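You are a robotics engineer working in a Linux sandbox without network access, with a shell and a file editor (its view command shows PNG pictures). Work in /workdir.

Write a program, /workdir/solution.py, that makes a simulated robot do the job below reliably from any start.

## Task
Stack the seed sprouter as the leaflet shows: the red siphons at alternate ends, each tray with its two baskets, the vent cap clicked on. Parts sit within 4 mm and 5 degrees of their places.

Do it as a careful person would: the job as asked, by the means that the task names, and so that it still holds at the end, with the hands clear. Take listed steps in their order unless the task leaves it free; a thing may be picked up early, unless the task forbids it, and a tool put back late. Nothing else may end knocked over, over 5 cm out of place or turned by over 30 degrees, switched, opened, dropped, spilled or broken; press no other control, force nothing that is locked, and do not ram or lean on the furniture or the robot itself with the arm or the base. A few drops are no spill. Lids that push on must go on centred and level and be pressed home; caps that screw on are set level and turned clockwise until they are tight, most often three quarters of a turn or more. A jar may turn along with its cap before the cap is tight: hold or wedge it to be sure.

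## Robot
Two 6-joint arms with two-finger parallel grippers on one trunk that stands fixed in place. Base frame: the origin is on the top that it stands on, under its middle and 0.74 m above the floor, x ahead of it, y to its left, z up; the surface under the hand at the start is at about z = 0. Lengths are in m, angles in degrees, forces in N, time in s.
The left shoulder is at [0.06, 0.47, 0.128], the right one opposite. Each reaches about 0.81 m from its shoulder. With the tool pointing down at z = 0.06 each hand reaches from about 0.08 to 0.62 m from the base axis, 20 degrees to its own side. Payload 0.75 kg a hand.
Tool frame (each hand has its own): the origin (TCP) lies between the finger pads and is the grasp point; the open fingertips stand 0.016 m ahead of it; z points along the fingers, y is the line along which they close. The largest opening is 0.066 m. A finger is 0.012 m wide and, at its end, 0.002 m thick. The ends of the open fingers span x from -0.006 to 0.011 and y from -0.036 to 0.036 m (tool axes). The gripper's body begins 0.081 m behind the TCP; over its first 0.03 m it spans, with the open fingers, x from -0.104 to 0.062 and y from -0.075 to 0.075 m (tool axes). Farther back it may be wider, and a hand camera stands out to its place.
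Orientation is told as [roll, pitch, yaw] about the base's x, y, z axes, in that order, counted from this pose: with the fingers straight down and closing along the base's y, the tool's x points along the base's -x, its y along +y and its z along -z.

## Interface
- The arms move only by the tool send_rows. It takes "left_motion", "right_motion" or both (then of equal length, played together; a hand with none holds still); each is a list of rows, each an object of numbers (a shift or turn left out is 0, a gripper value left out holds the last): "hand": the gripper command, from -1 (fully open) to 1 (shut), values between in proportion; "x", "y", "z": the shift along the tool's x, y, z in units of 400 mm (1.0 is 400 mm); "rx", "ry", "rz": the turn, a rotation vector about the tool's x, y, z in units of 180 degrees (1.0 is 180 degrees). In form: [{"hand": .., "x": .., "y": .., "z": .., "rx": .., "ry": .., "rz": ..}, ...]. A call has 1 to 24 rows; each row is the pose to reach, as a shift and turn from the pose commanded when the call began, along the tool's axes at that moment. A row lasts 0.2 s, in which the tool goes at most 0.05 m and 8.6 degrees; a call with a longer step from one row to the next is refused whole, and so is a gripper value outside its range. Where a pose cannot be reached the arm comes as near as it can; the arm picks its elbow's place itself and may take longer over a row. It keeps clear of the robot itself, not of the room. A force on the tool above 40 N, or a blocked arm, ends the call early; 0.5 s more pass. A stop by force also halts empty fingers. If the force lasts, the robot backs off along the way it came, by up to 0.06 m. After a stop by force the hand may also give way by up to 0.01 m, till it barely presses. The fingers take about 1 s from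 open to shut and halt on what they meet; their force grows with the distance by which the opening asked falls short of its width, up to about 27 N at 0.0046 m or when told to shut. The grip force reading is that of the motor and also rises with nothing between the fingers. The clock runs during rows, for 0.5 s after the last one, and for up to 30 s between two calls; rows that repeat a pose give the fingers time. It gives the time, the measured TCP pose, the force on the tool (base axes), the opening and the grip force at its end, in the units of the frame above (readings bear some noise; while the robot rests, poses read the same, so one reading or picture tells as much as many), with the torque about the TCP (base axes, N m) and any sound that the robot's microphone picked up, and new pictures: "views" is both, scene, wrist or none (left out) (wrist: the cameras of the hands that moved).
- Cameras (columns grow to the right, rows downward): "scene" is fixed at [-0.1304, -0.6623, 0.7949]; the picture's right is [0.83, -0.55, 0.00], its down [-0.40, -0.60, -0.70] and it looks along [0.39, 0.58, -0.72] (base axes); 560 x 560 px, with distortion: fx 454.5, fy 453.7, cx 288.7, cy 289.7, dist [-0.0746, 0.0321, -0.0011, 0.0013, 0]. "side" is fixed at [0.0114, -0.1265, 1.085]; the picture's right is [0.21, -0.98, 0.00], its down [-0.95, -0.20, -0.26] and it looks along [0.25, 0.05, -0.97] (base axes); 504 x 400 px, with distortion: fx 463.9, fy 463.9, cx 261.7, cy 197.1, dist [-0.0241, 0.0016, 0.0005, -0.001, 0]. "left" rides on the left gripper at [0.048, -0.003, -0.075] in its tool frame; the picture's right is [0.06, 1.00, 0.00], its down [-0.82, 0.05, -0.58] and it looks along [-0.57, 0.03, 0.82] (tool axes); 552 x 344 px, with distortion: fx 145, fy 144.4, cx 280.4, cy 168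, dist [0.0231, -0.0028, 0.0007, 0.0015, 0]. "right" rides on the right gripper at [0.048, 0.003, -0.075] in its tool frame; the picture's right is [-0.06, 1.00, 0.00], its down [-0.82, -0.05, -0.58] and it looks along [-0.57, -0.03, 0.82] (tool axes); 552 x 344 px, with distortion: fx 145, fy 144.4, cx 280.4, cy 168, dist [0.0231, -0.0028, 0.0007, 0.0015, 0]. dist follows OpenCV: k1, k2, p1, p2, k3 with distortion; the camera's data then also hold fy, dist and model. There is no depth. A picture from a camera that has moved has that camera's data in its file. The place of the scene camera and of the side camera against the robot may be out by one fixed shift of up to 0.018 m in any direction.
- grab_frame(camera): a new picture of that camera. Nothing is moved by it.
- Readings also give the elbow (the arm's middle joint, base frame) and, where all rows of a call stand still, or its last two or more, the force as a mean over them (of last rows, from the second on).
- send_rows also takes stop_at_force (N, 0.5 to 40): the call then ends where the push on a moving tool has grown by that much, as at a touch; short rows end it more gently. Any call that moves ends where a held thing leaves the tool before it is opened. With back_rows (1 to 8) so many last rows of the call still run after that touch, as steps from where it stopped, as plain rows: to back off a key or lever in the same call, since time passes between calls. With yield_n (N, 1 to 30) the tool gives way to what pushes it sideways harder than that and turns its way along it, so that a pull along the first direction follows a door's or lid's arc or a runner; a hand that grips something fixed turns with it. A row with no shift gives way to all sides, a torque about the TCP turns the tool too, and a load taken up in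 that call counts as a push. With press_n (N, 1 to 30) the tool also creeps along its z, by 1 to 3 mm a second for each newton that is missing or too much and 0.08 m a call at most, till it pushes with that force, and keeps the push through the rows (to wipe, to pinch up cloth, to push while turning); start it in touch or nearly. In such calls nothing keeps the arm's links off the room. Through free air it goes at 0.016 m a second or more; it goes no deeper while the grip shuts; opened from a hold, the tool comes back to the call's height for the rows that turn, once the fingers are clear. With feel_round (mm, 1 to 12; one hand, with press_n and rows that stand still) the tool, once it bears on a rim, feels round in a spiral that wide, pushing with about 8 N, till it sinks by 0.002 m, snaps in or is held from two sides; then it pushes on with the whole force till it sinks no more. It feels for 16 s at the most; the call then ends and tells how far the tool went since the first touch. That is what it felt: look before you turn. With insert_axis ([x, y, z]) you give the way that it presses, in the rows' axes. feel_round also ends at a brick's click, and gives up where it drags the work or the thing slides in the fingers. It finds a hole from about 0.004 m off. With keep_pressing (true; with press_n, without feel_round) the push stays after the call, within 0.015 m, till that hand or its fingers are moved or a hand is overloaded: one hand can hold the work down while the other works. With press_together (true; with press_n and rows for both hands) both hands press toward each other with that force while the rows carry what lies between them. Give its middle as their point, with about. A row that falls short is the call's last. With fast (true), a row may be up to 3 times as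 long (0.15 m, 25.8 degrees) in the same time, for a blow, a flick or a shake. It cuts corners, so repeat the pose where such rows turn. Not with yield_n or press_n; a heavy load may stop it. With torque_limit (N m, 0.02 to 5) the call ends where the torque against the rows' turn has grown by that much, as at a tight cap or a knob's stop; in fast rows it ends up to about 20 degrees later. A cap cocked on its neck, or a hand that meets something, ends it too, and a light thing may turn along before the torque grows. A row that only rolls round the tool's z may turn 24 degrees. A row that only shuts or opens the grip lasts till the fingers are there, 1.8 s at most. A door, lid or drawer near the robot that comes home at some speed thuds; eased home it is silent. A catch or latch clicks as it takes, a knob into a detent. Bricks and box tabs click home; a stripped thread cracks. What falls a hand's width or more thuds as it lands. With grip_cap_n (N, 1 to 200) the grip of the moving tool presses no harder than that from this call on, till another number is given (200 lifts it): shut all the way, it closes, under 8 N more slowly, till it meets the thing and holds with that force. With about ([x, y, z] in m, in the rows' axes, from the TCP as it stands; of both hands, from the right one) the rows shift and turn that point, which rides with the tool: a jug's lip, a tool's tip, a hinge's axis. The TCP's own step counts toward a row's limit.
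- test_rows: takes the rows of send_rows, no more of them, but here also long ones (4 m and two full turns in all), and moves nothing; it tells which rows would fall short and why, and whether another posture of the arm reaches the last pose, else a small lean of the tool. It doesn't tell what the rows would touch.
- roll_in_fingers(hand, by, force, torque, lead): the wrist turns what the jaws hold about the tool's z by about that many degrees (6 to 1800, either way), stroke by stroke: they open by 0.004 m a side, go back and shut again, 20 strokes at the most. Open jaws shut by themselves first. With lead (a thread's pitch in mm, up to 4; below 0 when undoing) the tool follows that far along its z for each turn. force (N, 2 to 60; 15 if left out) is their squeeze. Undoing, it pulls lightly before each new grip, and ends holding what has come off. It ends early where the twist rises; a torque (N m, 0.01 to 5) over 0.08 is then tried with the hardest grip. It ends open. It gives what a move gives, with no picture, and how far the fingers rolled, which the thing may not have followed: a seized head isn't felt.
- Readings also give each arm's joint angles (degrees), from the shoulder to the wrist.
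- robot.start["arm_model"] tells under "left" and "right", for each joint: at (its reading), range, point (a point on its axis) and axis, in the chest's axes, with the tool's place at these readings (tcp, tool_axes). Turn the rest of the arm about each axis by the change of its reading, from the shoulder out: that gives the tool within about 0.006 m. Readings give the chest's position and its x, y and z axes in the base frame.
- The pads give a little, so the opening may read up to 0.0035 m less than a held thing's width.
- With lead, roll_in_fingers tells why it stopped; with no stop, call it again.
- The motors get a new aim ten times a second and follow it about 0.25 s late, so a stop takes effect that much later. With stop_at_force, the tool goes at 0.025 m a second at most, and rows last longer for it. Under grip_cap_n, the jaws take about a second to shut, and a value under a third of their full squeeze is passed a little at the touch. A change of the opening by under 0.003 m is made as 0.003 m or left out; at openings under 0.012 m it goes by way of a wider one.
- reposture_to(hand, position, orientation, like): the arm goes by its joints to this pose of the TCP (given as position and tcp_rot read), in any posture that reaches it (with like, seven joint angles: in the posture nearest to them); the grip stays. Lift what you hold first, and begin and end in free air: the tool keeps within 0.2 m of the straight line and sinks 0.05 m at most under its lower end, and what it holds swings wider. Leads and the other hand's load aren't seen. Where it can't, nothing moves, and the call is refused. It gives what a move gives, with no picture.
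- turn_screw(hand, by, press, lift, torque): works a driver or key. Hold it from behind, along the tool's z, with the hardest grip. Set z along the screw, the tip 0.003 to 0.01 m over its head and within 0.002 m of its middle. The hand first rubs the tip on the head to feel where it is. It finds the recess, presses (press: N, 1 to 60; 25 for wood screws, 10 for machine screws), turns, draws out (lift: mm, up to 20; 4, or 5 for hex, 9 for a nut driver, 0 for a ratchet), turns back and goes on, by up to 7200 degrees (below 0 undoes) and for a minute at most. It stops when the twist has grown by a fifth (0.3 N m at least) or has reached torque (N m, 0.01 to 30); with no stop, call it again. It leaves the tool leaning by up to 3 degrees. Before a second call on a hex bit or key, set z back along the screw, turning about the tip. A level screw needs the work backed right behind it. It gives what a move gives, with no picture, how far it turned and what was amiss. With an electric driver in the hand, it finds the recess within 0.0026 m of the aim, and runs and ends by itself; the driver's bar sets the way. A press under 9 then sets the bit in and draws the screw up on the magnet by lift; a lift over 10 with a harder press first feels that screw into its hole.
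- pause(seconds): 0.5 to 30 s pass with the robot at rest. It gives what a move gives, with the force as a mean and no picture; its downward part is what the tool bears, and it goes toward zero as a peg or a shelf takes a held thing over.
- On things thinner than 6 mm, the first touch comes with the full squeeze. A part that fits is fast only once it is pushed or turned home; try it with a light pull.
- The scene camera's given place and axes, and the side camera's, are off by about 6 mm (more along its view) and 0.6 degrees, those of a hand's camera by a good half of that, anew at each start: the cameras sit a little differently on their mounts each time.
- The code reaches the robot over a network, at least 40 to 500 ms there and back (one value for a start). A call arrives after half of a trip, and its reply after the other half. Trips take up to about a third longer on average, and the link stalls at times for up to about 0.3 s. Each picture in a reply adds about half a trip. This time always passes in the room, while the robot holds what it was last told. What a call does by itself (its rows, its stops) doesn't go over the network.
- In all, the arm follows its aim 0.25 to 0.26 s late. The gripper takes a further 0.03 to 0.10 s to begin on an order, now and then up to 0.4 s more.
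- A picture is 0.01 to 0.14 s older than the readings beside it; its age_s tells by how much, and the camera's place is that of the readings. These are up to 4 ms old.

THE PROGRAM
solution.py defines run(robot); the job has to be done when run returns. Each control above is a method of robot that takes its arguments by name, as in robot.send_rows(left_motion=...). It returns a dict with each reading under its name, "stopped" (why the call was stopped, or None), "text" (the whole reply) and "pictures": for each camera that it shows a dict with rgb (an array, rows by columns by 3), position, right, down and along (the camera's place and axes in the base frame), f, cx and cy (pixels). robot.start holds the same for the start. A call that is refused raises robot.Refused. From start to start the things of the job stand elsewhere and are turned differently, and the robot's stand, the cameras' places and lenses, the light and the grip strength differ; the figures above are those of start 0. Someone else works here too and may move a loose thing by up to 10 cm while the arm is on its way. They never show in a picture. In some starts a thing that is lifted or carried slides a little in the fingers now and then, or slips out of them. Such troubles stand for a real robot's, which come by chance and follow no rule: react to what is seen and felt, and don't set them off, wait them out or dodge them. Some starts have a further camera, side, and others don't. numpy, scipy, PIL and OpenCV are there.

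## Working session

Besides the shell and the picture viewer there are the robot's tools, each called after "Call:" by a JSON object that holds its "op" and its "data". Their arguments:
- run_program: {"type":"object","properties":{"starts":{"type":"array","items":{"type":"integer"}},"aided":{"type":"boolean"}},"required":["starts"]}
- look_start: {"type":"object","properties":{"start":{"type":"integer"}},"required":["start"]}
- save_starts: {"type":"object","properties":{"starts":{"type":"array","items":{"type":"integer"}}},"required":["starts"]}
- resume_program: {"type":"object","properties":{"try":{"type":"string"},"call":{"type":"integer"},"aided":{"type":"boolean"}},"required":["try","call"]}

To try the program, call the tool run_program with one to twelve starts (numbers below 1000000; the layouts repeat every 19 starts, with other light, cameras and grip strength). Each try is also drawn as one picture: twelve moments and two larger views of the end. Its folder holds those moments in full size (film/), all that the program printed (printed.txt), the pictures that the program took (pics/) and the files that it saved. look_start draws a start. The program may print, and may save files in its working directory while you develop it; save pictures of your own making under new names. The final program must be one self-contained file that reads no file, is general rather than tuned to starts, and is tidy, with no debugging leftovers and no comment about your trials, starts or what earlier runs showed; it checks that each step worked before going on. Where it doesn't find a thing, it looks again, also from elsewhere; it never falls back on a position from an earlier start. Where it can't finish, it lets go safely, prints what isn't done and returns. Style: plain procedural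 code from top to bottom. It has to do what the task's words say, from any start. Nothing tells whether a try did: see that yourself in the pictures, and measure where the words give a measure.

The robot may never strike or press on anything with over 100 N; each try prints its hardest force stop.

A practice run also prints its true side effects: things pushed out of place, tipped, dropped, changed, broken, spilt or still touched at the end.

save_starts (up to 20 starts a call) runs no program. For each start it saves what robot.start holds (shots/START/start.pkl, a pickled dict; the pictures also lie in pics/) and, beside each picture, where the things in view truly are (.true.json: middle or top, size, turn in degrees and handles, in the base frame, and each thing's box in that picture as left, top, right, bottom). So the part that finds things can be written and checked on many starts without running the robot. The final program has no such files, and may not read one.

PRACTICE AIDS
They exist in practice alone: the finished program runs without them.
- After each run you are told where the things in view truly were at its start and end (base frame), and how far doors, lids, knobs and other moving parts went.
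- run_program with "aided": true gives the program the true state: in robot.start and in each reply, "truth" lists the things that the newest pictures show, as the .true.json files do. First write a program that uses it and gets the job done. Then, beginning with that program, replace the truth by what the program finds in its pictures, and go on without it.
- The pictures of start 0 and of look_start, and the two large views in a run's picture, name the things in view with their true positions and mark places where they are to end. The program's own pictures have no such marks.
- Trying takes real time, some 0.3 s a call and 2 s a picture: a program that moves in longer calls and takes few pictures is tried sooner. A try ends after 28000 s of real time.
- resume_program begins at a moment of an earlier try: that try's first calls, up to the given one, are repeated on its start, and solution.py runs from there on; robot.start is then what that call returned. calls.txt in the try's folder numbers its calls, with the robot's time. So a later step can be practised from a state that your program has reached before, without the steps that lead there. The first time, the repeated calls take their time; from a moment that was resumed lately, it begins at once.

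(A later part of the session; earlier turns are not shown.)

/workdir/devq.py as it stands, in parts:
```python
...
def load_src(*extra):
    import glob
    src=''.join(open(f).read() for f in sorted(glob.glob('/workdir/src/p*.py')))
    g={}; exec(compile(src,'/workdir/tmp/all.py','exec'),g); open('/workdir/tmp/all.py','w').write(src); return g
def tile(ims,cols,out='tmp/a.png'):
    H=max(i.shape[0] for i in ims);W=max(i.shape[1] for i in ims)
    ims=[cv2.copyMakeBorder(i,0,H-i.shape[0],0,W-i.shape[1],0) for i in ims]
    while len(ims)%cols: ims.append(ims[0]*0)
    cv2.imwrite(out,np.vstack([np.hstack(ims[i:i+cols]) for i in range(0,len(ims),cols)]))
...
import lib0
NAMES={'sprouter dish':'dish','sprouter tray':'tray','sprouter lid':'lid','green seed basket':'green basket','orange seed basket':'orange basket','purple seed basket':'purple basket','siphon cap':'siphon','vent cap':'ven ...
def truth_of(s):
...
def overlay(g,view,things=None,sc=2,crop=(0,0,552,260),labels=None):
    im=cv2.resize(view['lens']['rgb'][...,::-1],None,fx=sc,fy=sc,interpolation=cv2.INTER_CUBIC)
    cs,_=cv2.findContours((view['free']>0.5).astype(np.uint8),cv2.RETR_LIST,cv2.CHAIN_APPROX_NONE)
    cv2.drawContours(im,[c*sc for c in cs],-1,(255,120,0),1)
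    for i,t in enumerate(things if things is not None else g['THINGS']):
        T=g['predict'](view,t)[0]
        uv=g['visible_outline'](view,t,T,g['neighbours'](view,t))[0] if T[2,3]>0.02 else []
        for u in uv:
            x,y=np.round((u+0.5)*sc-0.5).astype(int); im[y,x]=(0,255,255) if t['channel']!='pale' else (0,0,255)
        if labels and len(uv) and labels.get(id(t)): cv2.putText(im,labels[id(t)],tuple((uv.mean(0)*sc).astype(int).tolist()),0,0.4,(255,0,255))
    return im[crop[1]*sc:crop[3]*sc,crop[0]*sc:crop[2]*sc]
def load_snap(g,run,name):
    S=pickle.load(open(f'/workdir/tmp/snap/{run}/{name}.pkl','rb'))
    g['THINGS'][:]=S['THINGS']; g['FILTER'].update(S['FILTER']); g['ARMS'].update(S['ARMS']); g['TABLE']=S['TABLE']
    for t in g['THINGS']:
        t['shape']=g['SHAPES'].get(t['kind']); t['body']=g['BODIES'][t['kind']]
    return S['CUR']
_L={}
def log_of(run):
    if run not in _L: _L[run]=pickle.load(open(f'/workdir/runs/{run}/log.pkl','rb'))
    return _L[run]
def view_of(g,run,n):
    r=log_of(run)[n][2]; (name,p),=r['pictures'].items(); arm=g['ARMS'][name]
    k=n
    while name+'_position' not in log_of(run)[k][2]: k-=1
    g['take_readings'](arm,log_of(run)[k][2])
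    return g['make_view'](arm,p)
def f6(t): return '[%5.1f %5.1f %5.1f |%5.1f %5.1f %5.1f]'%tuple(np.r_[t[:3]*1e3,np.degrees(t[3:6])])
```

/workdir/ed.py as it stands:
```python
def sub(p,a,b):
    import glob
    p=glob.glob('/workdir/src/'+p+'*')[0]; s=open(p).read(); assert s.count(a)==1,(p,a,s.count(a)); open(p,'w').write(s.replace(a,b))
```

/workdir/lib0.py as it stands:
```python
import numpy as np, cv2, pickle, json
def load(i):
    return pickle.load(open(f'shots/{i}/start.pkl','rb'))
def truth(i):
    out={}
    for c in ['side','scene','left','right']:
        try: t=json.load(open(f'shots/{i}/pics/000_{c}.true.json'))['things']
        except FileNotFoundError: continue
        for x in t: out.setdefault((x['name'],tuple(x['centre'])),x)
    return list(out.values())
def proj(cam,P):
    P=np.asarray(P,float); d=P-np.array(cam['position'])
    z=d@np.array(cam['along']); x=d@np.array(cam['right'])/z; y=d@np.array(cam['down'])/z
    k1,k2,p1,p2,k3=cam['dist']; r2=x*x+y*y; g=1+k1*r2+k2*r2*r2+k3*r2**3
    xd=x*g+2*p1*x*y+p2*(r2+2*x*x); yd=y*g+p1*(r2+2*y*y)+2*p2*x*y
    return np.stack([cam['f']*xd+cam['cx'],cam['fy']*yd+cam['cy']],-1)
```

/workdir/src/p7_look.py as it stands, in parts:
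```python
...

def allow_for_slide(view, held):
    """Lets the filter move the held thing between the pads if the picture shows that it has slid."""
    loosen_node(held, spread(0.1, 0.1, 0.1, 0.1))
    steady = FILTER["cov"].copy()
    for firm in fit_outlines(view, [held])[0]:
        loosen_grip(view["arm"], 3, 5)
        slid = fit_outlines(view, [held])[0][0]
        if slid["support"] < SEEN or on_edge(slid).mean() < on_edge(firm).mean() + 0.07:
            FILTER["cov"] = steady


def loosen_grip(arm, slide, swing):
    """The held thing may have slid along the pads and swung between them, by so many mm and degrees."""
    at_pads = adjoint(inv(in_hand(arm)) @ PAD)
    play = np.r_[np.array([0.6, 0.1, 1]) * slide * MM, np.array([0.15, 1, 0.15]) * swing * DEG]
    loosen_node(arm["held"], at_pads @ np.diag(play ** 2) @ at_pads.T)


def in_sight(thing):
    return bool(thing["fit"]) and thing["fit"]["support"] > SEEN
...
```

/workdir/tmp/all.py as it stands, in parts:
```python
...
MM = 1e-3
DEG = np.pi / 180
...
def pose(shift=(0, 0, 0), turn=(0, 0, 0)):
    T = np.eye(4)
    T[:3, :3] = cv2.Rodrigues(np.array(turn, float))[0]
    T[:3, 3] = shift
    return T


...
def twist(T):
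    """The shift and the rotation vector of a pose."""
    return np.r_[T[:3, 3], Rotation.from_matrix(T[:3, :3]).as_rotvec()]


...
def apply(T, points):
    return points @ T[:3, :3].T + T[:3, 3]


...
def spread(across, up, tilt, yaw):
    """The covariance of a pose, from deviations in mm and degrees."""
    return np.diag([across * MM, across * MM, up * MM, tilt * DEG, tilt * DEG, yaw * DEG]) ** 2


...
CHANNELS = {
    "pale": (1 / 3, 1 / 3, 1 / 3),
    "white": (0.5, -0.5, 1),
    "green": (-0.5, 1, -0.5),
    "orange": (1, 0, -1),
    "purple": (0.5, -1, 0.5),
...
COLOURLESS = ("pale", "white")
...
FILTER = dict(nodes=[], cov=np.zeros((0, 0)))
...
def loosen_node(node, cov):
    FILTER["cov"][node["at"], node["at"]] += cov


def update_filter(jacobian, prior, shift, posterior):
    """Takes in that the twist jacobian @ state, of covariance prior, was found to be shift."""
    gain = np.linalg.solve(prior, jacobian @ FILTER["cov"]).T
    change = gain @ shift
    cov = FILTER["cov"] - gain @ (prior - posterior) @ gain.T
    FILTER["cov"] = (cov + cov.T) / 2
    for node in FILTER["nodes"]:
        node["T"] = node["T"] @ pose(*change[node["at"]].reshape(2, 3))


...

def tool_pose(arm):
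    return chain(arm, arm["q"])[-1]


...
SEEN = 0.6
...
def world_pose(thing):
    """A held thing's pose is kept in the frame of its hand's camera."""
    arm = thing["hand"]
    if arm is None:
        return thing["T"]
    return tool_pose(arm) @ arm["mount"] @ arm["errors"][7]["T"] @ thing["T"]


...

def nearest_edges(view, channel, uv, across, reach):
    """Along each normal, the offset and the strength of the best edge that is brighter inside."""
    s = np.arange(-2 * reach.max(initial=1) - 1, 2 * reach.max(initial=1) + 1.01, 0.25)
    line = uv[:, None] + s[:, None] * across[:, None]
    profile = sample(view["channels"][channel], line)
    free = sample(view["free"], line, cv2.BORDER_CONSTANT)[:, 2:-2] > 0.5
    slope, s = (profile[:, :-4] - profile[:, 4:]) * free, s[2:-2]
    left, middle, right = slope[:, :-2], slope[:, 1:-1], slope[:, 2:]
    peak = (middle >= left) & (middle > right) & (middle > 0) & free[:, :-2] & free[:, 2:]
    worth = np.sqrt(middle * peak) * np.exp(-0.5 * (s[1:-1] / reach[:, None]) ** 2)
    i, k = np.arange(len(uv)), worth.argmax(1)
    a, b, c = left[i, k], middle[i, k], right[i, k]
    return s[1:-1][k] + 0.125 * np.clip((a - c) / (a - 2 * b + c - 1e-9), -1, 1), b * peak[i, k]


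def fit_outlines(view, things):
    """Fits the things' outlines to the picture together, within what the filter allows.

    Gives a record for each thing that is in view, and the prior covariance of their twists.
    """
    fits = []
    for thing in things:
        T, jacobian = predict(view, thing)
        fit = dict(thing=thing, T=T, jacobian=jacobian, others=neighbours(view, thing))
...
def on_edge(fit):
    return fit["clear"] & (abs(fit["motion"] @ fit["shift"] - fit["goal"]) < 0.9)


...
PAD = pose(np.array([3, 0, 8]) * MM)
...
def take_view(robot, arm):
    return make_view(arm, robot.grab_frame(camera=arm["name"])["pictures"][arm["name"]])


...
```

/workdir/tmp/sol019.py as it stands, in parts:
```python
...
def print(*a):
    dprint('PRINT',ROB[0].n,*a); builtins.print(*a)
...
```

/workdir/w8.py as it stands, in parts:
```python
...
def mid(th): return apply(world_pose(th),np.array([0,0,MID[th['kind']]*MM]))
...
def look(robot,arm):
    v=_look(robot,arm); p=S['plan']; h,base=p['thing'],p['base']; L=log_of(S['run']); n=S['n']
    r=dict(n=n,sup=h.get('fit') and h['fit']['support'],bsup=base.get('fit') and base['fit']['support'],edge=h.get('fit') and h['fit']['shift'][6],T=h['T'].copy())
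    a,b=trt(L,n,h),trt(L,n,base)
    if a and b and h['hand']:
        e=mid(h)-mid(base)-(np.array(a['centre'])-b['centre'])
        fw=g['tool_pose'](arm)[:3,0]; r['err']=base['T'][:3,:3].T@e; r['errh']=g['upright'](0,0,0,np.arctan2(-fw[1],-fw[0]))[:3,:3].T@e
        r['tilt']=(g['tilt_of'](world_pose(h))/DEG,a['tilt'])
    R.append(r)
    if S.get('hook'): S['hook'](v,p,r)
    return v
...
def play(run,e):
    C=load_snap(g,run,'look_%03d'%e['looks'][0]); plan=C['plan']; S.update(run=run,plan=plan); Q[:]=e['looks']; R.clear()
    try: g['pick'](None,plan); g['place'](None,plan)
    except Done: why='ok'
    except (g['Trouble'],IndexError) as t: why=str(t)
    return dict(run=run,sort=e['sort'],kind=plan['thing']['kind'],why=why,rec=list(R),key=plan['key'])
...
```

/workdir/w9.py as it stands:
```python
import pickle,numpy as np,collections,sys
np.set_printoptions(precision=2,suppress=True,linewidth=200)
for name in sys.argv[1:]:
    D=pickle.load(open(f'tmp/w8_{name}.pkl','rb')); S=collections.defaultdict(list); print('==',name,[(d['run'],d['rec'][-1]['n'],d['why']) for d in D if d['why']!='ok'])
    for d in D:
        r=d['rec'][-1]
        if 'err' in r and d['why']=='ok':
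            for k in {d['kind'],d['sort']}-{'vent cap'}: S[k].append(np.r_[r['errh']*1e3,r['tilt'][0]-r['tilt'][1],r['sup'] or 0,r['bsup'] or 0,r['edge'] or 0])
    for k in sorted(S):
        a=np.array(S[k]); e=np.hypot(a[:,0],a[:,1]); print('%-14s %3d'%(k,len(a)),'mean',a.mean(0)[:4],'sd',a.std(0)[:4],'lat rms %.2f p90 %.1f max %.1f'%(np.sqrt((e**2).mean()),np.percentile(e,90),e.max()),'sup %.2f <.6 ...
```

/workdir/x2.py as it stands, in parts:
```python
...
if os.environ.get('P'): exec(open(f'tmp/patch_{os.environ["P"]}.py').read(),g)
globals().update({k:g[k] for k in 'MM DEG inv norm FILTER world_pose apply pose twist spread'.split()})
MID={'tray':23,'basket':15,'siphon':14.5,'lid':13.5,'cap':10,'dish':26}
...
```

View /workdir/tmp/a.png

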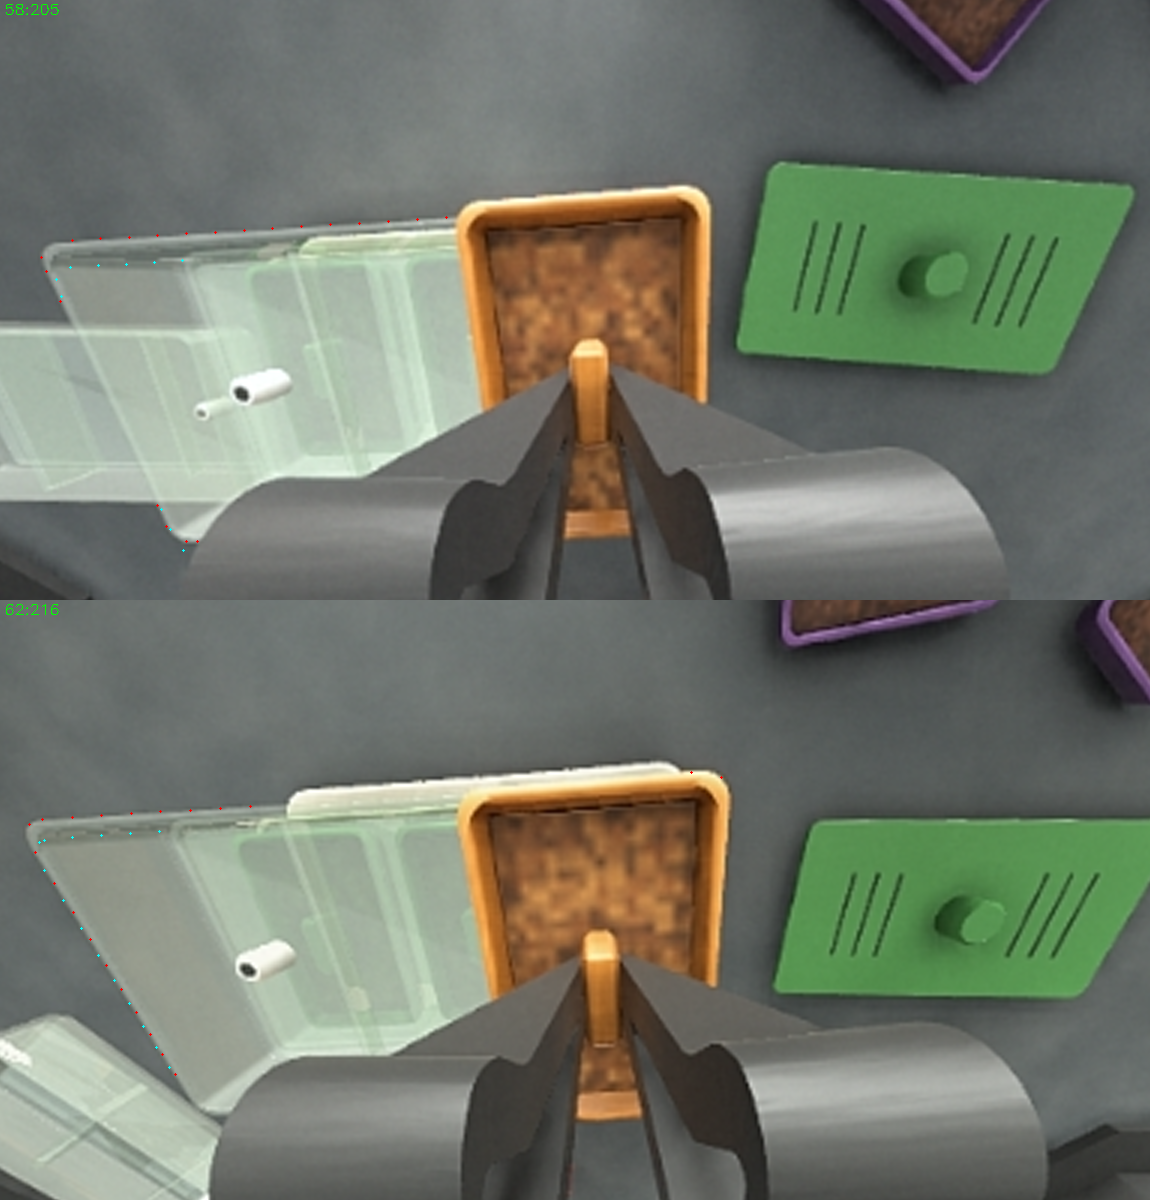

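```bash
cd /workdir && python - <<'E'
s=open('w8.py').read()
s=s.replace("""        e=mid(h)-mid(base)-(np.array(a['centre'])-b['centre'])
""","""        dy=(g['yaw_of'](base['T'])-np.radians(b['yaw'])+np.pi/2)%np.pi-np.pi/2
        e=mid(h)-mid(base)-g['upright'](0,0,0,dy)[:3,:3]@(np.array(a['centre'])-b['centre']); r['dy']=dy
""")
s=s.replace("plan=C['plan'];","plan=C['plan']; g['loosen_node'](plan['thing'],-g['spread'](1.5,0,0,1.5));")
open('w8.py','w').write(s)
E
cat > tmp/mk.py <<'E'
_mv=make_view
def make_view(arm,picture):
    view=_mv(arm,picture)
    raw={name: view["rgb"] @ np.float32(mix) for name, mix in CHANNELS.items()}
    for name in raw:
        if name not in COLOURLESS: view['channels'][name]=variant(raw[name],raw['pale'],np.float32(view['mat']),view).astype(np.float32)
    return view
E
(cat tmp/mk.py; cat <<'E'
def variant(c,pale,mat,view):
    light=pale+mat
    if 'glare' not in view: view['glare']=cv2.morphologyEx(pale,cv2.MORPH_TOPHAT,np.ones((7,7)))
    c=c*160/light
    near=np.maximum(cv2.dilate(c,np.ones((5,5))),0)
    return np.maximum(c,np.minimum(c+ (c>3)*near*view['glare']/50,near))
E
) > tmp/patch_hat.py
(cat tmp/mk.py; cat <<'E'
def variant(c,pale,mat,view):
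    return c*160/np.minimum(pale+mat,np.maximum(300-pale,45))
E
) > tmp/patch_hsl.py
cat > x3.py <<'E'
from devq import *
np.set_printoptions(precision=0,suppress=True,linewidth=250)
ims=[]
for P in sys.argv[1:]:
  g=load_src(); 
  if P!='base': exec(open(f'tmp/patch_{P}.py').read(),g)
  for run,n,col,r0,r1,ch in (('017_start14',513,367,106,122,'green'),('019_start58',203,270,80,96,'orange'),('019_start58',199,270,80,96,'orange')):
    C=load_snap(g,run,'look_%03d'%n); v=view_of(g,run,n)
    print(P,run,n,v['channels'][ch][r0:r1,col])
    ims.append(cv2.resize(np.clip(v['channels'][ch][20:220,150:400]*2+20,0,255).astype(np.uint8),None,fx=2,fy=2))
tile(ims,3)
E
python x3.py base hat hsl
```

```text
base 017_start14 513 [-1. -1. -1. -1.  0.  1.  5. 12. 20. 27. 34. 39. 41. 41. 42. 42.]
base 019_start58 203 [ -3.  -2.  -1.   0.   5.  14.  35.  67.  96. 109. 113. 111. 106.  98.  88.  80.]
base 019_start58 199 [ -3.  -3.  -0.  11.  41.  76. 101. 109. 108. 109. 119. 124. 122. 115. 107. 110.]
hat 017_start14 513 [-1. -1. -1. -1.  0.  1.  5. 12. 24. 40. 42. 42. 42. 43. 43. 43.]
hat 019_start58 203 [ -3.  -2.  -1.   0.  19.  71.  99. 110. 114. 109. 113. 111. 106.  99.  89.  80.]
hat 019_start58 199 [ -3.  -3.  -0.  15.  41.  76. 110. 110. 119. 124. 124. 124. 122. 115. 107. 110.]
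hsl 017_start14 513 [-2. -1. -1. -1.  0.  2.  7. 18. 35. 52. 64. 69. 71. 71. 71. 71.]
hsl 019_start58 203 [ -3.  -2.  -1.   0.   6.  42. 112. 124. 114. 109. 113. 111. 106.  98.  88.  80.]
hsl 019_start58 199 [ -3.  -3.  -0.  11.  41.  83. 128. 165. 190. 191. 161. 141. 126. 115. 107. 110.]
```

View /workdir/tmp/a.png

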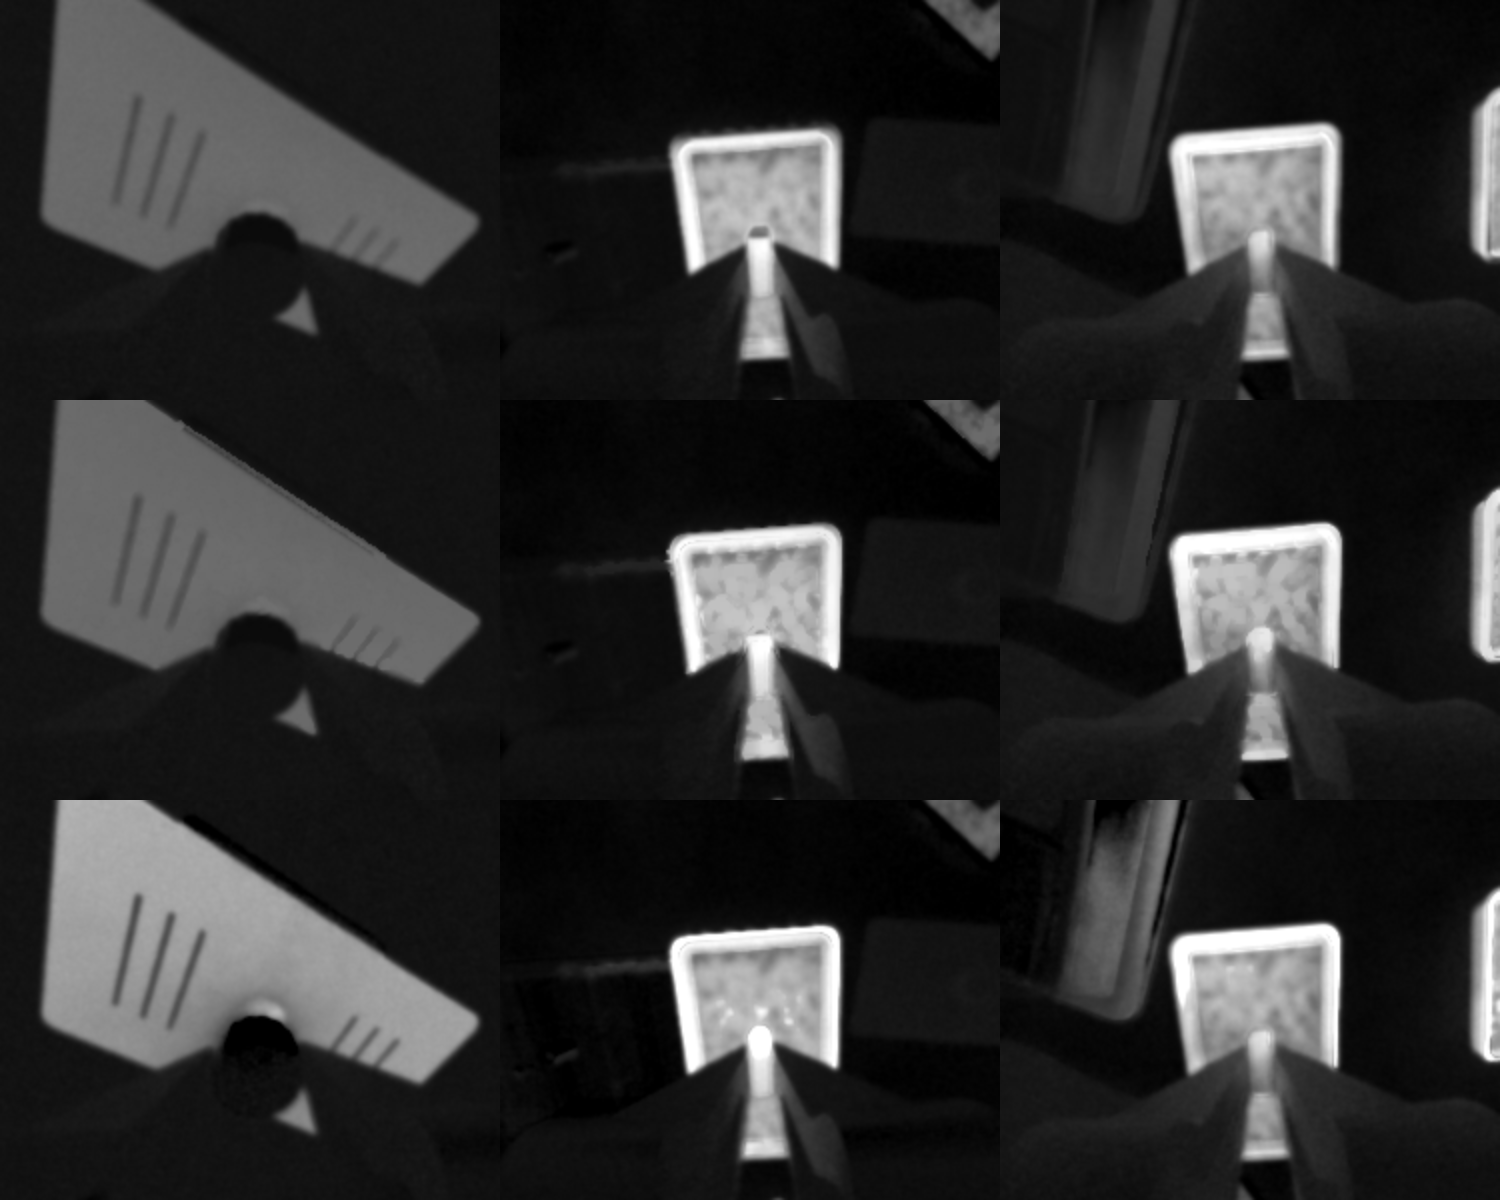

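```bash
cd /workdir && export OMP_NUM_THREADS=1; for p in base hat hsl; do python w8.py $p; done; python w9.py base hat hsl > tmp/o1.txt
```

```text
Still running in the background as job /tmp/bash_jobs.1000/3f3ad0564528 (pid 8902).
```

```bash
cd /workdir && cat tmp/o1.txt
```

```text
== base []
basket         177 mean [ 0.26 -0.03  0.33 -0.37] sd [1.46 1.36 1.15 0.9 ] lat rms 2.01 p90 3.1 max 5.3 sup 0.90 <.6 0 base 0.94 5 edge -0.23
cap             29 mean [-0.73  0.12  0.32 -0.26] sd [1.36 1.42 0.45 0.58] lat rms 2.09 p90 2.8 max 4.3 sup 0.98 <.6 0 base 0.95 0 edge 0.02
green basket    60 mean [ 0.19  0.19 -0.26 -0.3 ] sd [1.23 0.94 1.13 0.75] lat rms 1.58 p90 2.5 max 3.6 sup 0.91 <.6 0 base 0.94 2 edge -0.27
lid             29 mean [ 0.62 -0.32  0.9   0.1 ] sd [1.68 1.75 0.47 0.35] lat rms 2.52 p90 3.5 max 4.1 sup 0.95 <.6 0 base 0.13 25 edge -0.08
orange basket   59 mean [ 0.52  0.11  0.22 -0.62] sd [1.65 1.18 0.88 1.01] lat rms 2.10 p90 3.2 max 5.3 sup 0.88 <.6 0 base 0.94 2 edge -0.11
purple basket   58 mean [ 0.06 -0.4   1.04 -0.2 ] sd [1.42 1.77 1.04 0.87] lat rms 2.30 p90 3.4 max 4.2 sup 0.90 <.6 0 base 0.96 1 edge -0.31
siphon          86 mean [ 0.22  0.03  0.48 -0.27] sd [1.27 1.24 0.68 1.43] lat rms 1.78 p90 2.5 max 3.2 sup 0.98 <.6 0 base 0.76 25 edge -0.35
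tray            92 mean [-0.12  0.14 -0.16 -0.14] sd [1.13 1.39 0.76 0.46] lat rms 1.80 p90 2.7 max 4.0 sup 0.91 <.6 1 base 0.60 35 edge -0.04
== hat [('016_start9', 79, 'pop from empty list'), ('017_start24', 335, 'the purple basket is not where it was'), ('018_start56', 371, 'the purple basket is not where it was')]
basket         174 mean [ 0.   -0.08  0.76  0.17] sd [1.4  1.42 1.04 0.81] lat rms 1.99 p90 3.1 max 4.7 sup 0.86 <.6 2 base 0.95 3 edge -0.20
cap             29 mean [-0.7  -0.17  0.37 -0.26] sd [1.29 1.46 0.43 0.58] lat rms 2.08 p90 3.0 max 3.6 sup 0.98 <.6 0 base 0.91 1 edge 0.02
green basket    59 mean [0.09 0.08 0.1  0.14] sd [1.09 0.88 0.79 0.82] lat rms 1.40 p90 2.2 max 3.2 sup 0.87 <.6 1 base 0.93 2 edge -0.24
lid             29 mean [ 0.36 -0.08  0.85  0.18] sd [1.73 1.74 0.52 0.38] lat rms 2.49 p90 3.4 max 3.8 sup 0.91 <.6 1 base 0.21 23 edge 0.10
orange basket   59 mean [0.1  0.12 0.75 0.04] sd [1.57 1.23 0.81 0.59] lat rms 2.00 p90 3.0 max 4.6 sup 0.85 <.6 0 base 0.95 1 edge -0.17
purple basket   56 mean [-0.2  -0.46  1.48  0.34] sd [1.48 1.9  1.02 0.95] lat rms 2.46 p90 3.4 max 4.7 sup 0.85 <.6 1 base 0.97 0 edge -0.18
siphon          86 mean [0.52 0.02 0.87 0.93] sd [1.37 1.29 1.6  1.77] lat rms 1.96 p90 2.8 max 4.1 sup 0.89 <.6 1 base 0.76 26 edge -0.18
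tray            92 mean [ 0.06  0.15 -0.18 -0.13] sd [1.16 1.36 0.76 0.45] lat rms 1.80 p90 2.7 max 3.9 sup 0.91 <.6 1 base 0.60 35 edge -0.04
== hsl []
basket         177 mean [ 0.07 -0.01  0.35  0.24] sd [1.57 1.36 1.07 0.92] lat rms 2.08 p90 3.0 max 8.8 sup 0.90 <.6 2 base 0.95 4 edge -0.05
cap             29 mean [-0.75 -0.09  0.44 -0.26] sd [1.23 1.44 0.46 0.58] lat rms 2.04 p90 2.8 max 3.6 sup 0.98 <.6 0 base 0.96 0 edge 0.02
green basket    60 mean [0.11 0.18 0.   0.31] sd [1.59 1.01 0.97 1.07] lat rms 1.90 p90 2.4 max 8.8 sup 0.89 <.6 1 base 0.94 2 edge -0.03
lid             29 mean [ 0.24 -0.12  0.73  0.14] sd [1.59 1.7  0.61 0.4 ] lat rms 2.34 p90 3.3 max 3.7 sup 0.97 <.6 0 base 0.21 23 edge 0.05
orange basket   59 mean [ 0.05 -0.05  0.22  0.22] sd [1.51 1.25 0.91 0.82] lat rms 1.96 p90 3.0 max 4.1 sup 0.86 <.6 1 base 0.93 2 edge -0.09
purple basket   58 mean [ 0.06 -0.15  0.85  0.19] sd [1.6  1.7  1.13 0.85] lat rms 2.34 p90 3.2 max 6.4 sup 0.94 <.6 0 base 0.97 0 edge -0.04
siphon          86 mean [-0.1   0.06  0.46  0.51] sd [1.32 1.26 0.96 1.54] lat rms 1.83 p90 2.6 max 4.0 sup 0.90 <.6 0 base 0.76 25 edge 0.09
tray            92 mean [-0.04  0.14 -0.2  -0.13] sd [1.12 1.38 0.74 0.44] lat rms 1.78 p90 2.6 max 3.9 sup 0.92 <.6 1 base 0.61 34 edge -0.04
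```

```bash
cd /workdir && cat > x4.py <<'E'
# bundle adjustment of the survey views with free intrinsics
from devq import *
import glob,devq
g=load_src(); globals().update({k:g[k] for k in 'MM DEG inv norm FILTER world_pose apply pose twist spread'.split()})
for run in sys.argv[1:]:
    devq._L.clear(); L=log_of(run)
    f0=sorted(glob.glob(f'tmp/snap/{run}/pick_*.pkl'))[0]; n0=int(f0[-7:-4]); load_snap(g,run,'pick_%03d'%n0)
    ns=[n for n in range(1,n0+1) if L[n][0]=='grab_frame']
    things=[t for t in g['THINGS'] if t['shape']]; sorts=list(g['SORTS'])
    nv=len(ns); N=6*nv+3*len(things)+16+14; rows=[]; rhs=[]
    for i,n in enumerate(ns):
        v=view_of(g,run,n); a=int(v['arm']['name']=='right'); lens=v['lens']
        near=[t for t in things if norm(g['predict'](v,t)[0][:3,3])<0.4]
        for fit in g['fit_outlines'](v,near)[0]:
            if fit['support']<0.8: continue
            th=fit['thing']; k=[t is th for t in things].index(True)
            T=fit['T']@pose(fit['shift'][:3],fit['shift'][3:6]); uv,ac,mo,_=g['visible_outline'](v,th,T,fit['others'])
            off,st=g['nearest_edges'](v,th['channel'],uv,ac,np.ones(len(uv))); ok=(st>2)&(abs(off)<1.5)
            J=np.zeros((len(uv),N)); J[:,6*i:6*i+6]=mo@fit['jacobian'][:,v['arm']['errors'][8]['at']]; J[:,6*nv+3*k:6*nv+3*k+3]=mo[:,[0,1,5]]
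            J[:,6*nv+3*len(things)+8*a+sorts.index(th['sort'])]=1
            x=(uv-[lens['cx'],lens['cy']])/lens['f']; r2=(x*x).sum(1); rad=(ac*x).sum(1)*lens['f']
            J[:,N-14+7*a:N-7+7*a]=np.c_[rad,ac[:,1]*x[:,1]*lens['f'],ac[:,0],ac[:,1],rad*r2,(ac[:,0]*2*x[:,0]*x[:,1]+ac[:,1]*(r2+2*x[:,1]**2))*lens['f'],(ac[:,1]*2*x[:,0]*x[:,1]+ac[:,0]*(r2+2*x[:,0]**2))*lens['f']]
            rows.append(J[ok]); rhs.append((off+mo@fit['shift'][:6])[ok])
    J=np.vstack(rows); b=np.concatenate(rhs)
    for free in (0,1):
        sig=np.r_[np.tile([.02,.02,.02,.1,.1,.1],nv),np.tile([.01,.01,.1],len(things)),np.ones(16),np.tile([.05,.01,5,5,.02,1e-6,1e-6],2)*(1 if free else 1e-6)]
        w=np.ones(len(b))
        for _ in range(5):
            H=(J.T*w)@J/0.3**2/4+np.diag(1/sig**2); x=np.linalg.solve(H,(J.T*w)@b/0.3**2/4); r=J@x-b; w=1/(1+(r/0.5)**2)
        s=np.sqrt(np.diag(inv(H)))
        print(run,'free' if free else 'fixed','n',len(b),'rms %.3f'%np.sqrt(np.mean(r**2)),*(['| f%% %.2f fy%% %.2f cx %.2f cy %.2f k1 %.4f'%(x[o]*100,x[o+1]*100,x[o+2],x[o+3],x[o+4]) for o in (N-14,N-7)]+['sd',np.round(s[N-7:N-2]*[100,100,1,1,100],2)] if free else []))
E
export OMP_NUM_THREADS=1; python x4.py 017_start14 019_start58 019_start62 016_start4 019_start60 016_start6
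```

```text
017_start14 fixed n 5282 rms 0.431
017_start14 free n 5282 rms 0.419 | f% 0.96 fy% -0.76 cx -0.15 cy 1.23 k1 0.0014 | f% 0.43 fy% -0.59 cx -0.69 cy 1.86 k1 -0.0023 sd [0.3  0.18 0.13 0.52 0.05]
019_start58 fixed n 5453 rms 0.386
019_start58 free n 5453 rms 0.378 | f% -0.31 fy% 0.10 cx 0.12 cy -0.21 k1 -0.0009 | f% 0.84 fy% 0.74 cx -0.18 cy -1.29 k1 0.0020 sd [0.47 0.25 0.14 0.77 0.07]
019_start62 fixed n 5224 rms 0.360
019_start62 free n 5224 rms 0.352 | f% 0.46 fy% -0.68 cx -0.60 cy 2.55 k1 0.0006 | f% 0.62 fy% -0.15 cx -0.44 cy 0.91 k1 -0.0001 sd [0.33 0.22 0.12 0.63 0.06]
016_start4 fixed n 5180 rms 0.377
016_start4 free n 5180 rms 0.371 | f% 0.47 fy% -0.72 cx 0.02 cy 2.22 k1 -0.0007 | f% 0.50 fy% -0.69 cx -0.01 cy 2.22 k1 -0.0008 sd [0.34 0.23 0.15 0.61 0.05]
019_start60 fixed n 5821 rms 0.352
019_start60 free n 5821 rms 0.347 | f% -0.41 fy% -0.22 cx 0.01 cy 0.18 k1 -0.0001 | f% 0.55 fy% -0.04 cx -0.56 cy 0.62 k1 -0.0003 sd [0.29 0.18 0.12 0.53 0.07]
016_start6 fixed n 5006 rms 0.364
016_start6 free n 5006 rms 0.355 | f% 0.48 fy% -0.62 cx -0.42 cy 2.14 k1 -0.0009 | f% 0.20 fy% -0.23 cx -0.32 cy 0.75 k1 0.0011 sd [0.35 0.23 0.13 0.65 0.06]
```

```bash
cd /workdir && cat > x5.py <<'E'
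from devq import *
g=load_src(); globals().update({k:g[k] for k in 'MM DEG inv norm FILTER world_pose apply pose twist spread'.split()})
ims=[]
for a in sys.argv[1:]:
  run,ns=a.split(':')
  for n in map(int,ns.split(',')):
    C=load_snap(g,run,'look_%03d'%n); v=view_of(g,run,n); g['track'](v)
    lid=g['of_sort']('lid')[0]; cap=g['of_sort']('vent cap')[0]
    sc=8; im=cv2.resize(v['lens']['rgb'][...,::-1],None,fx=sc,fy=sc,interpolation=cv2.INTER_CUBIC)
    for th,pts,col in ((lid,np.vstack([g['disc'](22,27),g['disc'](22,7)]),(0,0,255)),(cap,np.vstack([g['disc'](32,0),g['disc'](31,20.5)]),(255,0,0))):
        for u in g['pixels'](v,apply(g['predict'](v,th)[0],pts)): cv2.circle(im,tuple(np.round((u+0.5)*sc-0.5).astype(int).tolist()),2,col,-1)
    im=im[95*sc:190*sc,235*sc:325*sc].copy(); cv2.putText(im,run[9:]+':'+str(n),(4,14),0,0.5,(0,0,0)); ims.append(im)
    print(n,[(t['name'],t['centre']) for t in log_of(run)[n][2]['truth'] if t['name'] in('sprouter lid','vent cap')], f6(twist(inv(lid['T'])@world_pose(cap))),'tool',g['tool_pose'](v['arm'])[:3,0])
tile(ims,2)
E
python x5.py 017_start14:511,513,523,526
```

```text
511 [('sprouter lid', [0.27, -0.078, 0.184]), ('vent cap', [0.267, -0.078, 0.251])] [ -0.8   0.4  71.1 |  0.2   0.3 -60.1] tool [0.89 0.46 0.01]
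513 [('sprouter lid', [0.27, -0.078, 0.184]), ('vent cap', [0.266, -0.078, 0.214])] [ -1.0   0.2  34.2 |  0.1   0.0 -59.8] tool [0.89 0.46 0.01]
523 [('sprouter lid', [0.27, -0.079, 0.183]), ('vent cap', [0.27, -0.079, 0.191])] [ -0.9   2.9  10.4 |  0.2   0.3 -59.9] tool [0.89 0.46 0.01]
526 [('sprouter lid', [0.27, -0.078, 0.184]), ('vent cap', [0.27, -0.078, 0.191])] [ -0.5   1.4  11.4 | -0.4   0.7 -60.1] tool [0.89 0.46 0.01]
```

View /workdir/tmp/a.png

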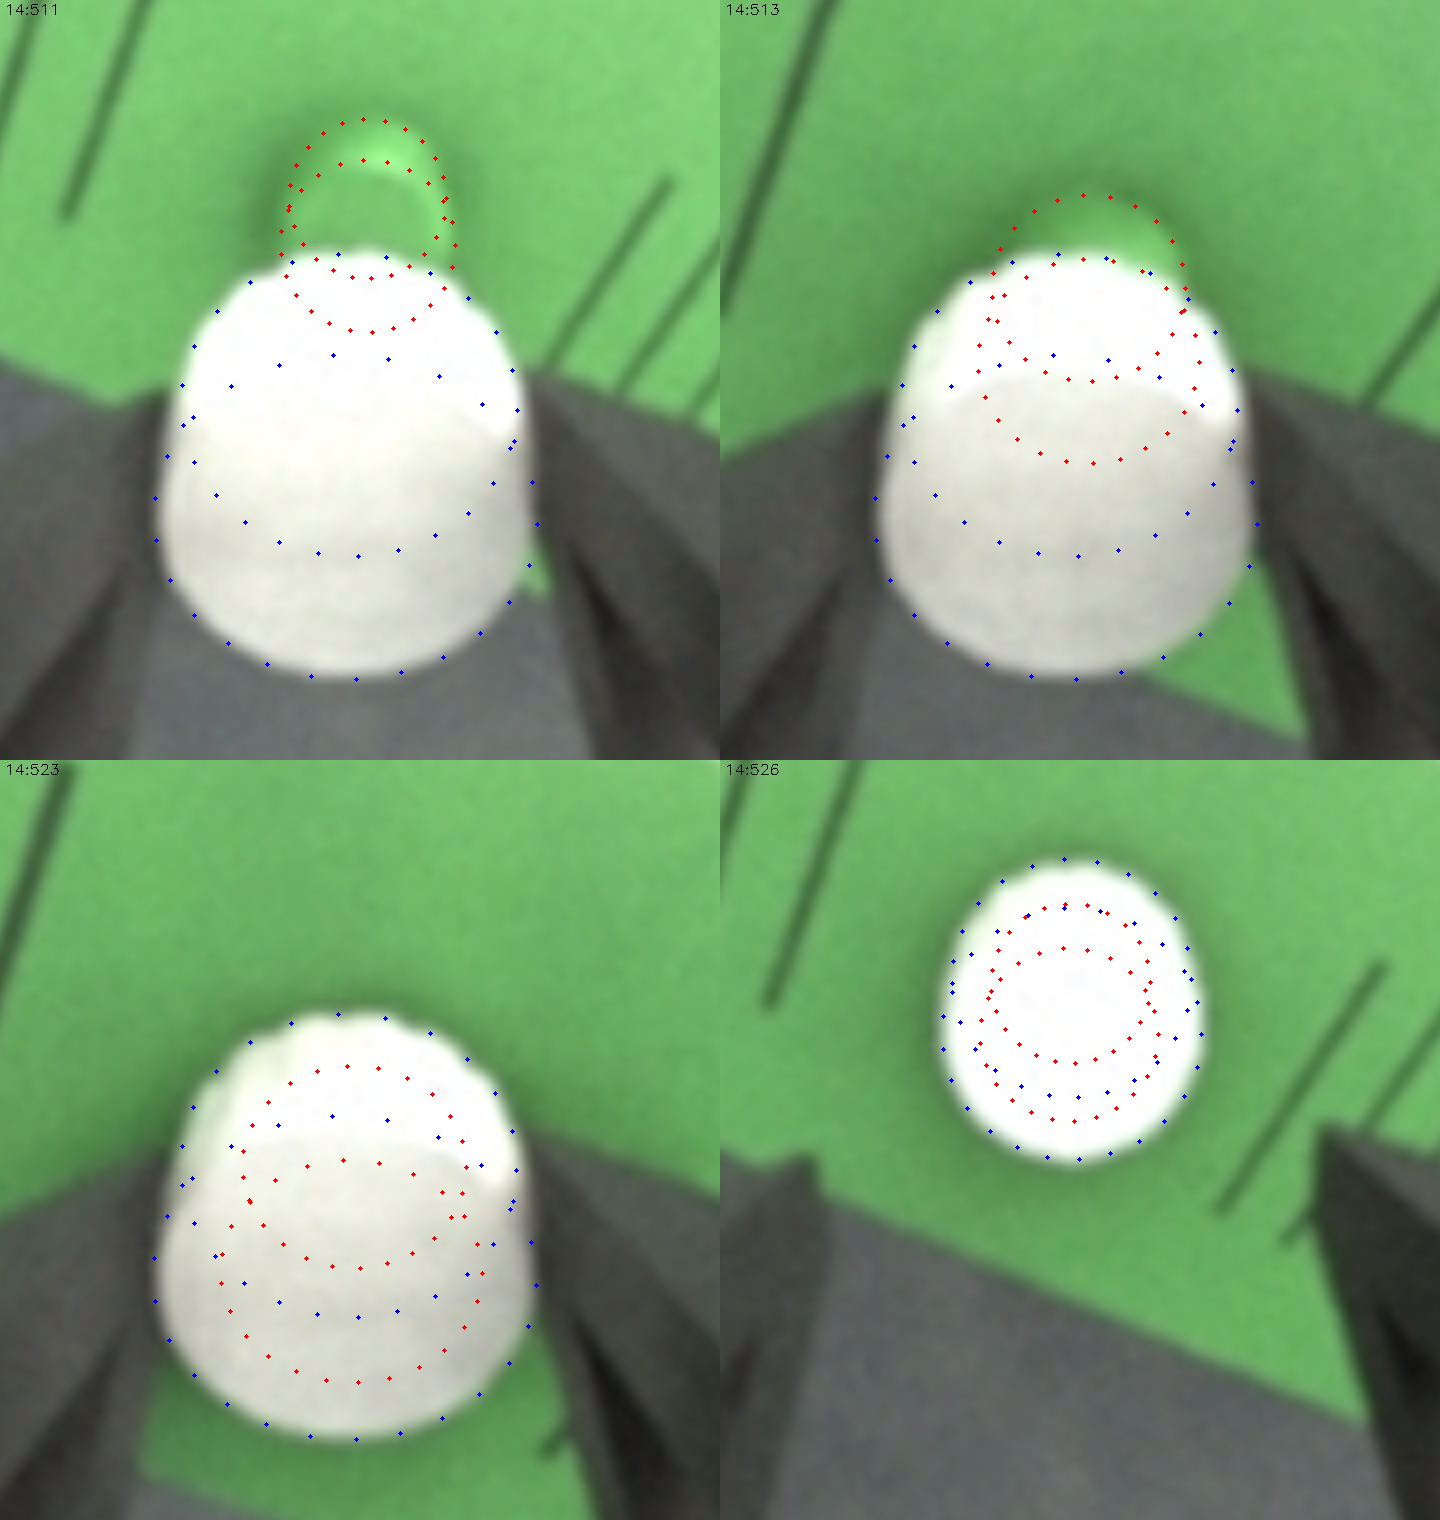

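```bash
cd /workdir && python - <<'E'
from ed import sub
s=open('src/p7_look.py').read()
a=s.index('def allow_for_slide'); b=s.index('def loosen_grip')
s=s[:a]+'''def allow_for_slide(view, held):
    """Lets the filter move the held thing between the pads if the picture shows that it has slid.

    Mostly it sinks straight down. Glare on a rim can feign any other slide, so that must show plainly.
    """
    loosen_node(held, spread(0.1, 0.1, 0.1, 0.1))
    steady = FILTER["cov"].copy()
    for firm in fit_outlines(view, [held])[0]:
        for sink, slide, swing, gain in ((5, 0.4, 1, 0.03), (0, 3, 5, 0.2)):
            loosen_node(held, spread(0, sink, 0, 0))
            loosen_grip(view["arm"], slide, swing)
            slid = fit_outlines(view, [held])[0][0]
            if (slid["support"] > SEEN and on_edge(slid).mean() > on_edge(firm).mean() + gain
                    and (not sink or slid["shift"][2] < -2 * MM)):
                return
            FILTER["cov"] = steady.copy()


'''+s[b:]
open('src/p7_look.py','w').write(s)
E
cat > w10.py <<'E'
# after-contact looks: old against new slide test
from devq import *
import glob,devq,re,os,multiprocessing as mp
g=load_src(); globals().update({k:g[k] for k in 'MM DEG inv norm spread FILTER loosen_node fit_outlines loosen_grip on_edge SEEN adjoint in_hand PAD world_pose apply pose twist'.split()})
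def old(view,held):
    loosen_node(held, spread(0.1, 0.1, 0.1, 0.1))
    steady = FILTER["cov"].copy()
    for firm in fit_outlines(view, [held])[0]:
        loosen_grip(view["arm"], 3, 5)
        slid = fit_outlines(view, [held])[0][0]
        if slid["support"] < SEEN or on_edge(slid).mean() < on_edge(firm).mean() + 0.07: FILTER["cov"] = steady
def new(v,h): g['allow_for_slide'](v,h)
def pre(v,h): loosen_grip(v['arm'],0.5,1.5); g['allow_for_slide'](v,h)
MID={'tray':23,'basket':15,'siphon':14.5,'lid':13.5,'cap':10,'dish':26}
def mid(th): return apply(world_pose(th),np.array([0,0,MID[th['kind']]*MM]))
def trt(L,n,th):
    c=[t for t in L[n][2].get('truth',[]) if NAMES.get(t['name'])==th['sort']]
    return min(c,key=lambda t:norm(np.array(t['centre'])-mid(th))) if c else None
def do(run):
    devq._L.clear(); L=log_of(run); ns=[]; on=False; out=[]
    for l in open(f'runs/{run}/dbg.txt'):
        if ' dip ' in l: on=True
        m=re.match(r'\s+look (\d+) thing .*(SLID| d)\[',l)
        if m and on: ns.append(int(m[1])); on=False
    for n in ns:
        r=dict(run=run,n=n)
        for name,pol in (('old',old),('new',new),('pre',pre)):
            C=load_snap(g,run,'look_%03d'%n); v=view_of(g,run,n); h=v['arm']['held']; b=C['place']['base']
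            if b['kind']=='table': break
            pol(v,h); g['track'](v); a,bb=trt(L,n,h),trt(L,n,b)
            if not a or not bb: break
            r.update(kind=h['kind'],tilt=a['tilt'],high=(a['foot_top_z'][1]-(a['size'][2])-bb['foot_top_z'][0]-C['place']['seat'][2,3])*1e3)
            r[name]=(g['tilt_of'](world_pose(h))/DEG-a['tilt'],(mid(h)-mid(b)-(np.array(a['centre'])-bb['centre']))[2]*1e3,g['is_seated'](C['place']),h['fit'] and h['fit']['support'])
        else: out.append(r)
    return out
if __name__=='__main__':
    with mp.Pool(2) as P: out=sum(P.map(do,[r for r in sorted(os.listdir('tmp/snap')) if not r.startswith('015')],1),[])
    pickle.dump(out,open('tmp/w10.pkl','wb'))
    for k in ('tray','basket','siphon','lid'):
        for name in ('old','new','pre'):
            a=np.array([r[name][:2] for r in out if r['kind']==k]); print(k,name,len(a),'mean',a.mean(0),'sd',a.std(0),'max',abs(a).max(0))
    for r in out:
        if len({r[n][2] for n in ('old','new','pre')})>1 or r['tilt']>=4 or max(abs(r[n][0]) for n in ('old','new','pre'))>3: print(r['run'],r['n'],r['kind'],'tilt',r['tilt'],'high %.0f'%r['high'],*['| %s %.1f %.1f %s %.2f'%(n,*r[n][:3],r[n][3] or 0) for n in ('old','new','pre')])
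E
export OMP_NUM_THREADS=1; time python w10.py
```

```text
tray old 109 mean [-0.01 -0.37] sd [0.57 0.64] max [1.89 2.17]
tray new 109 mean [-0.03 -0.39] sd [0.61 0.67] max [1.97 2.32]
tray pre 109 mean [-0.   -0.37] sd [0.52 0.64] max [1.57 2.18]
basket old 233 mean [-0.01  0.17] sd [0.83 1.  ] max [4.12 4.6 ]
basket new 233 mean [-0.09  0.17] sd [0.88 1.02] max [4.12 4.6 ]
basket pre 233 mean [0.13 0.06] sd [0.9  0.99] max [3.88 4.6 ]
siphon old 101 mean [0.05 0.17] sd [1.44 0.84] max [7.64 2.75]
siphon new 101 mean [-0.1   0.16] sd [1.1  0.86] max [7.64 2.99]
siphon pre 101 mean [0.72 0.09] sd [1.43 0.88] max [7.17 2.77]
lid old 51 mean [-0.19  0.9 ] sd [0.68 0.42] max [1.86 1.84]
lid new 51 mean [-0.19  0.9 ] sd [0.68 0.42] max [1.86 1.84]
lid pre 51 mean [0.   0.92] sd [0.36 0.41] max [0.95 1.84]
016_start3 268 siphon tilt 0 high 0 | old 0.5 1.1 True 0.80 | new 0.5 1.1 True 0.80 | pre 3.3 1.1 True 0.75
016_start3 371 basket tilt 7 high 37 | old 1.3 2.5 False 0.95 | new 1.3 2.5 False 0.95 | pre 0.0 1.8 False 0.91
016_start4 266 basket tilt 5 high 8 | old -4.1 -0.6 False 0.83 | new -4.1 -0.6 False 0.83 | pre -3.9 -0.7 False 0.79
017_start11 109 basket tilt 4 high 32 | old 1.9 0.5 False 0.84 | new -3.2 0.6 False 0.76 | pre 0.2 0.0 False 0.78
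017_start11 153 siphon tilt 0 high 0 | old 4.6 -1.5 True 0.82 | new 0.5 -1.0 True 0.70 | pre 2.5 -1.2 True 0.77
017_start11 417 siphon tilt 0 high 0 | old 3.8 -0.9 True 0.89 | new 0.9 -0.6 True 0.79 | pre 2.7 -0.7 True 0.85
017_start15 390 siphon tilt 0 high 0 | old 6.2 1.1 True 0.80 | new 0.8 0.9 True 0.66 | pre 4.5 1.0 True 0.73
017_start20 318 siphon tilt 9 high 6 | old -7.6 2.8 False 1.00 | new -7.6 2.8 False 1.00 | pre -7.2 2.6 False 1.00
017_start20 327 siphon tilt 6 high 2 | old -4.9 1.3 True 1.00 | new -4.9 1.3 True 1.00 | pre -5.1 1.3 True 1.00
018_start52 292 siphon tilt 0 high 0 | old 4.0 -1.4 True 1.00 | new 0.7 -0.2 True 0.80 | pre 2.9 -0.4 True 1.00
019_start61 199 tray tilt 2 high 5 | old -0.6 -0.9 False 0.96 | new -1.5 -2.3 True 0.85 | pre -1.3 -1.2 True 0.96
019_start61 208 tray tilt 2 high 5 | old -0.7 -0.4 False 0.95 | new -2.0 -1.3 True 0.89 | pre -1.2 -0.6 False 0.94
019_start62 221 basket tilt 4 high 37 | old 0.6 1.8 False 0.90 | new -3.6 2.6 False 0.86 | pre 0.2 1.8 False 0.93
019_start63 340 basket tilt 4 high 26 | old -2.3 -1.8 False 0.80 | new -2.3 -1.8 False 0.80 | pre -2.2 -1.8 False 0.88
real	7m37.016s
user	12m2.598s
sys	0m3.662s
```

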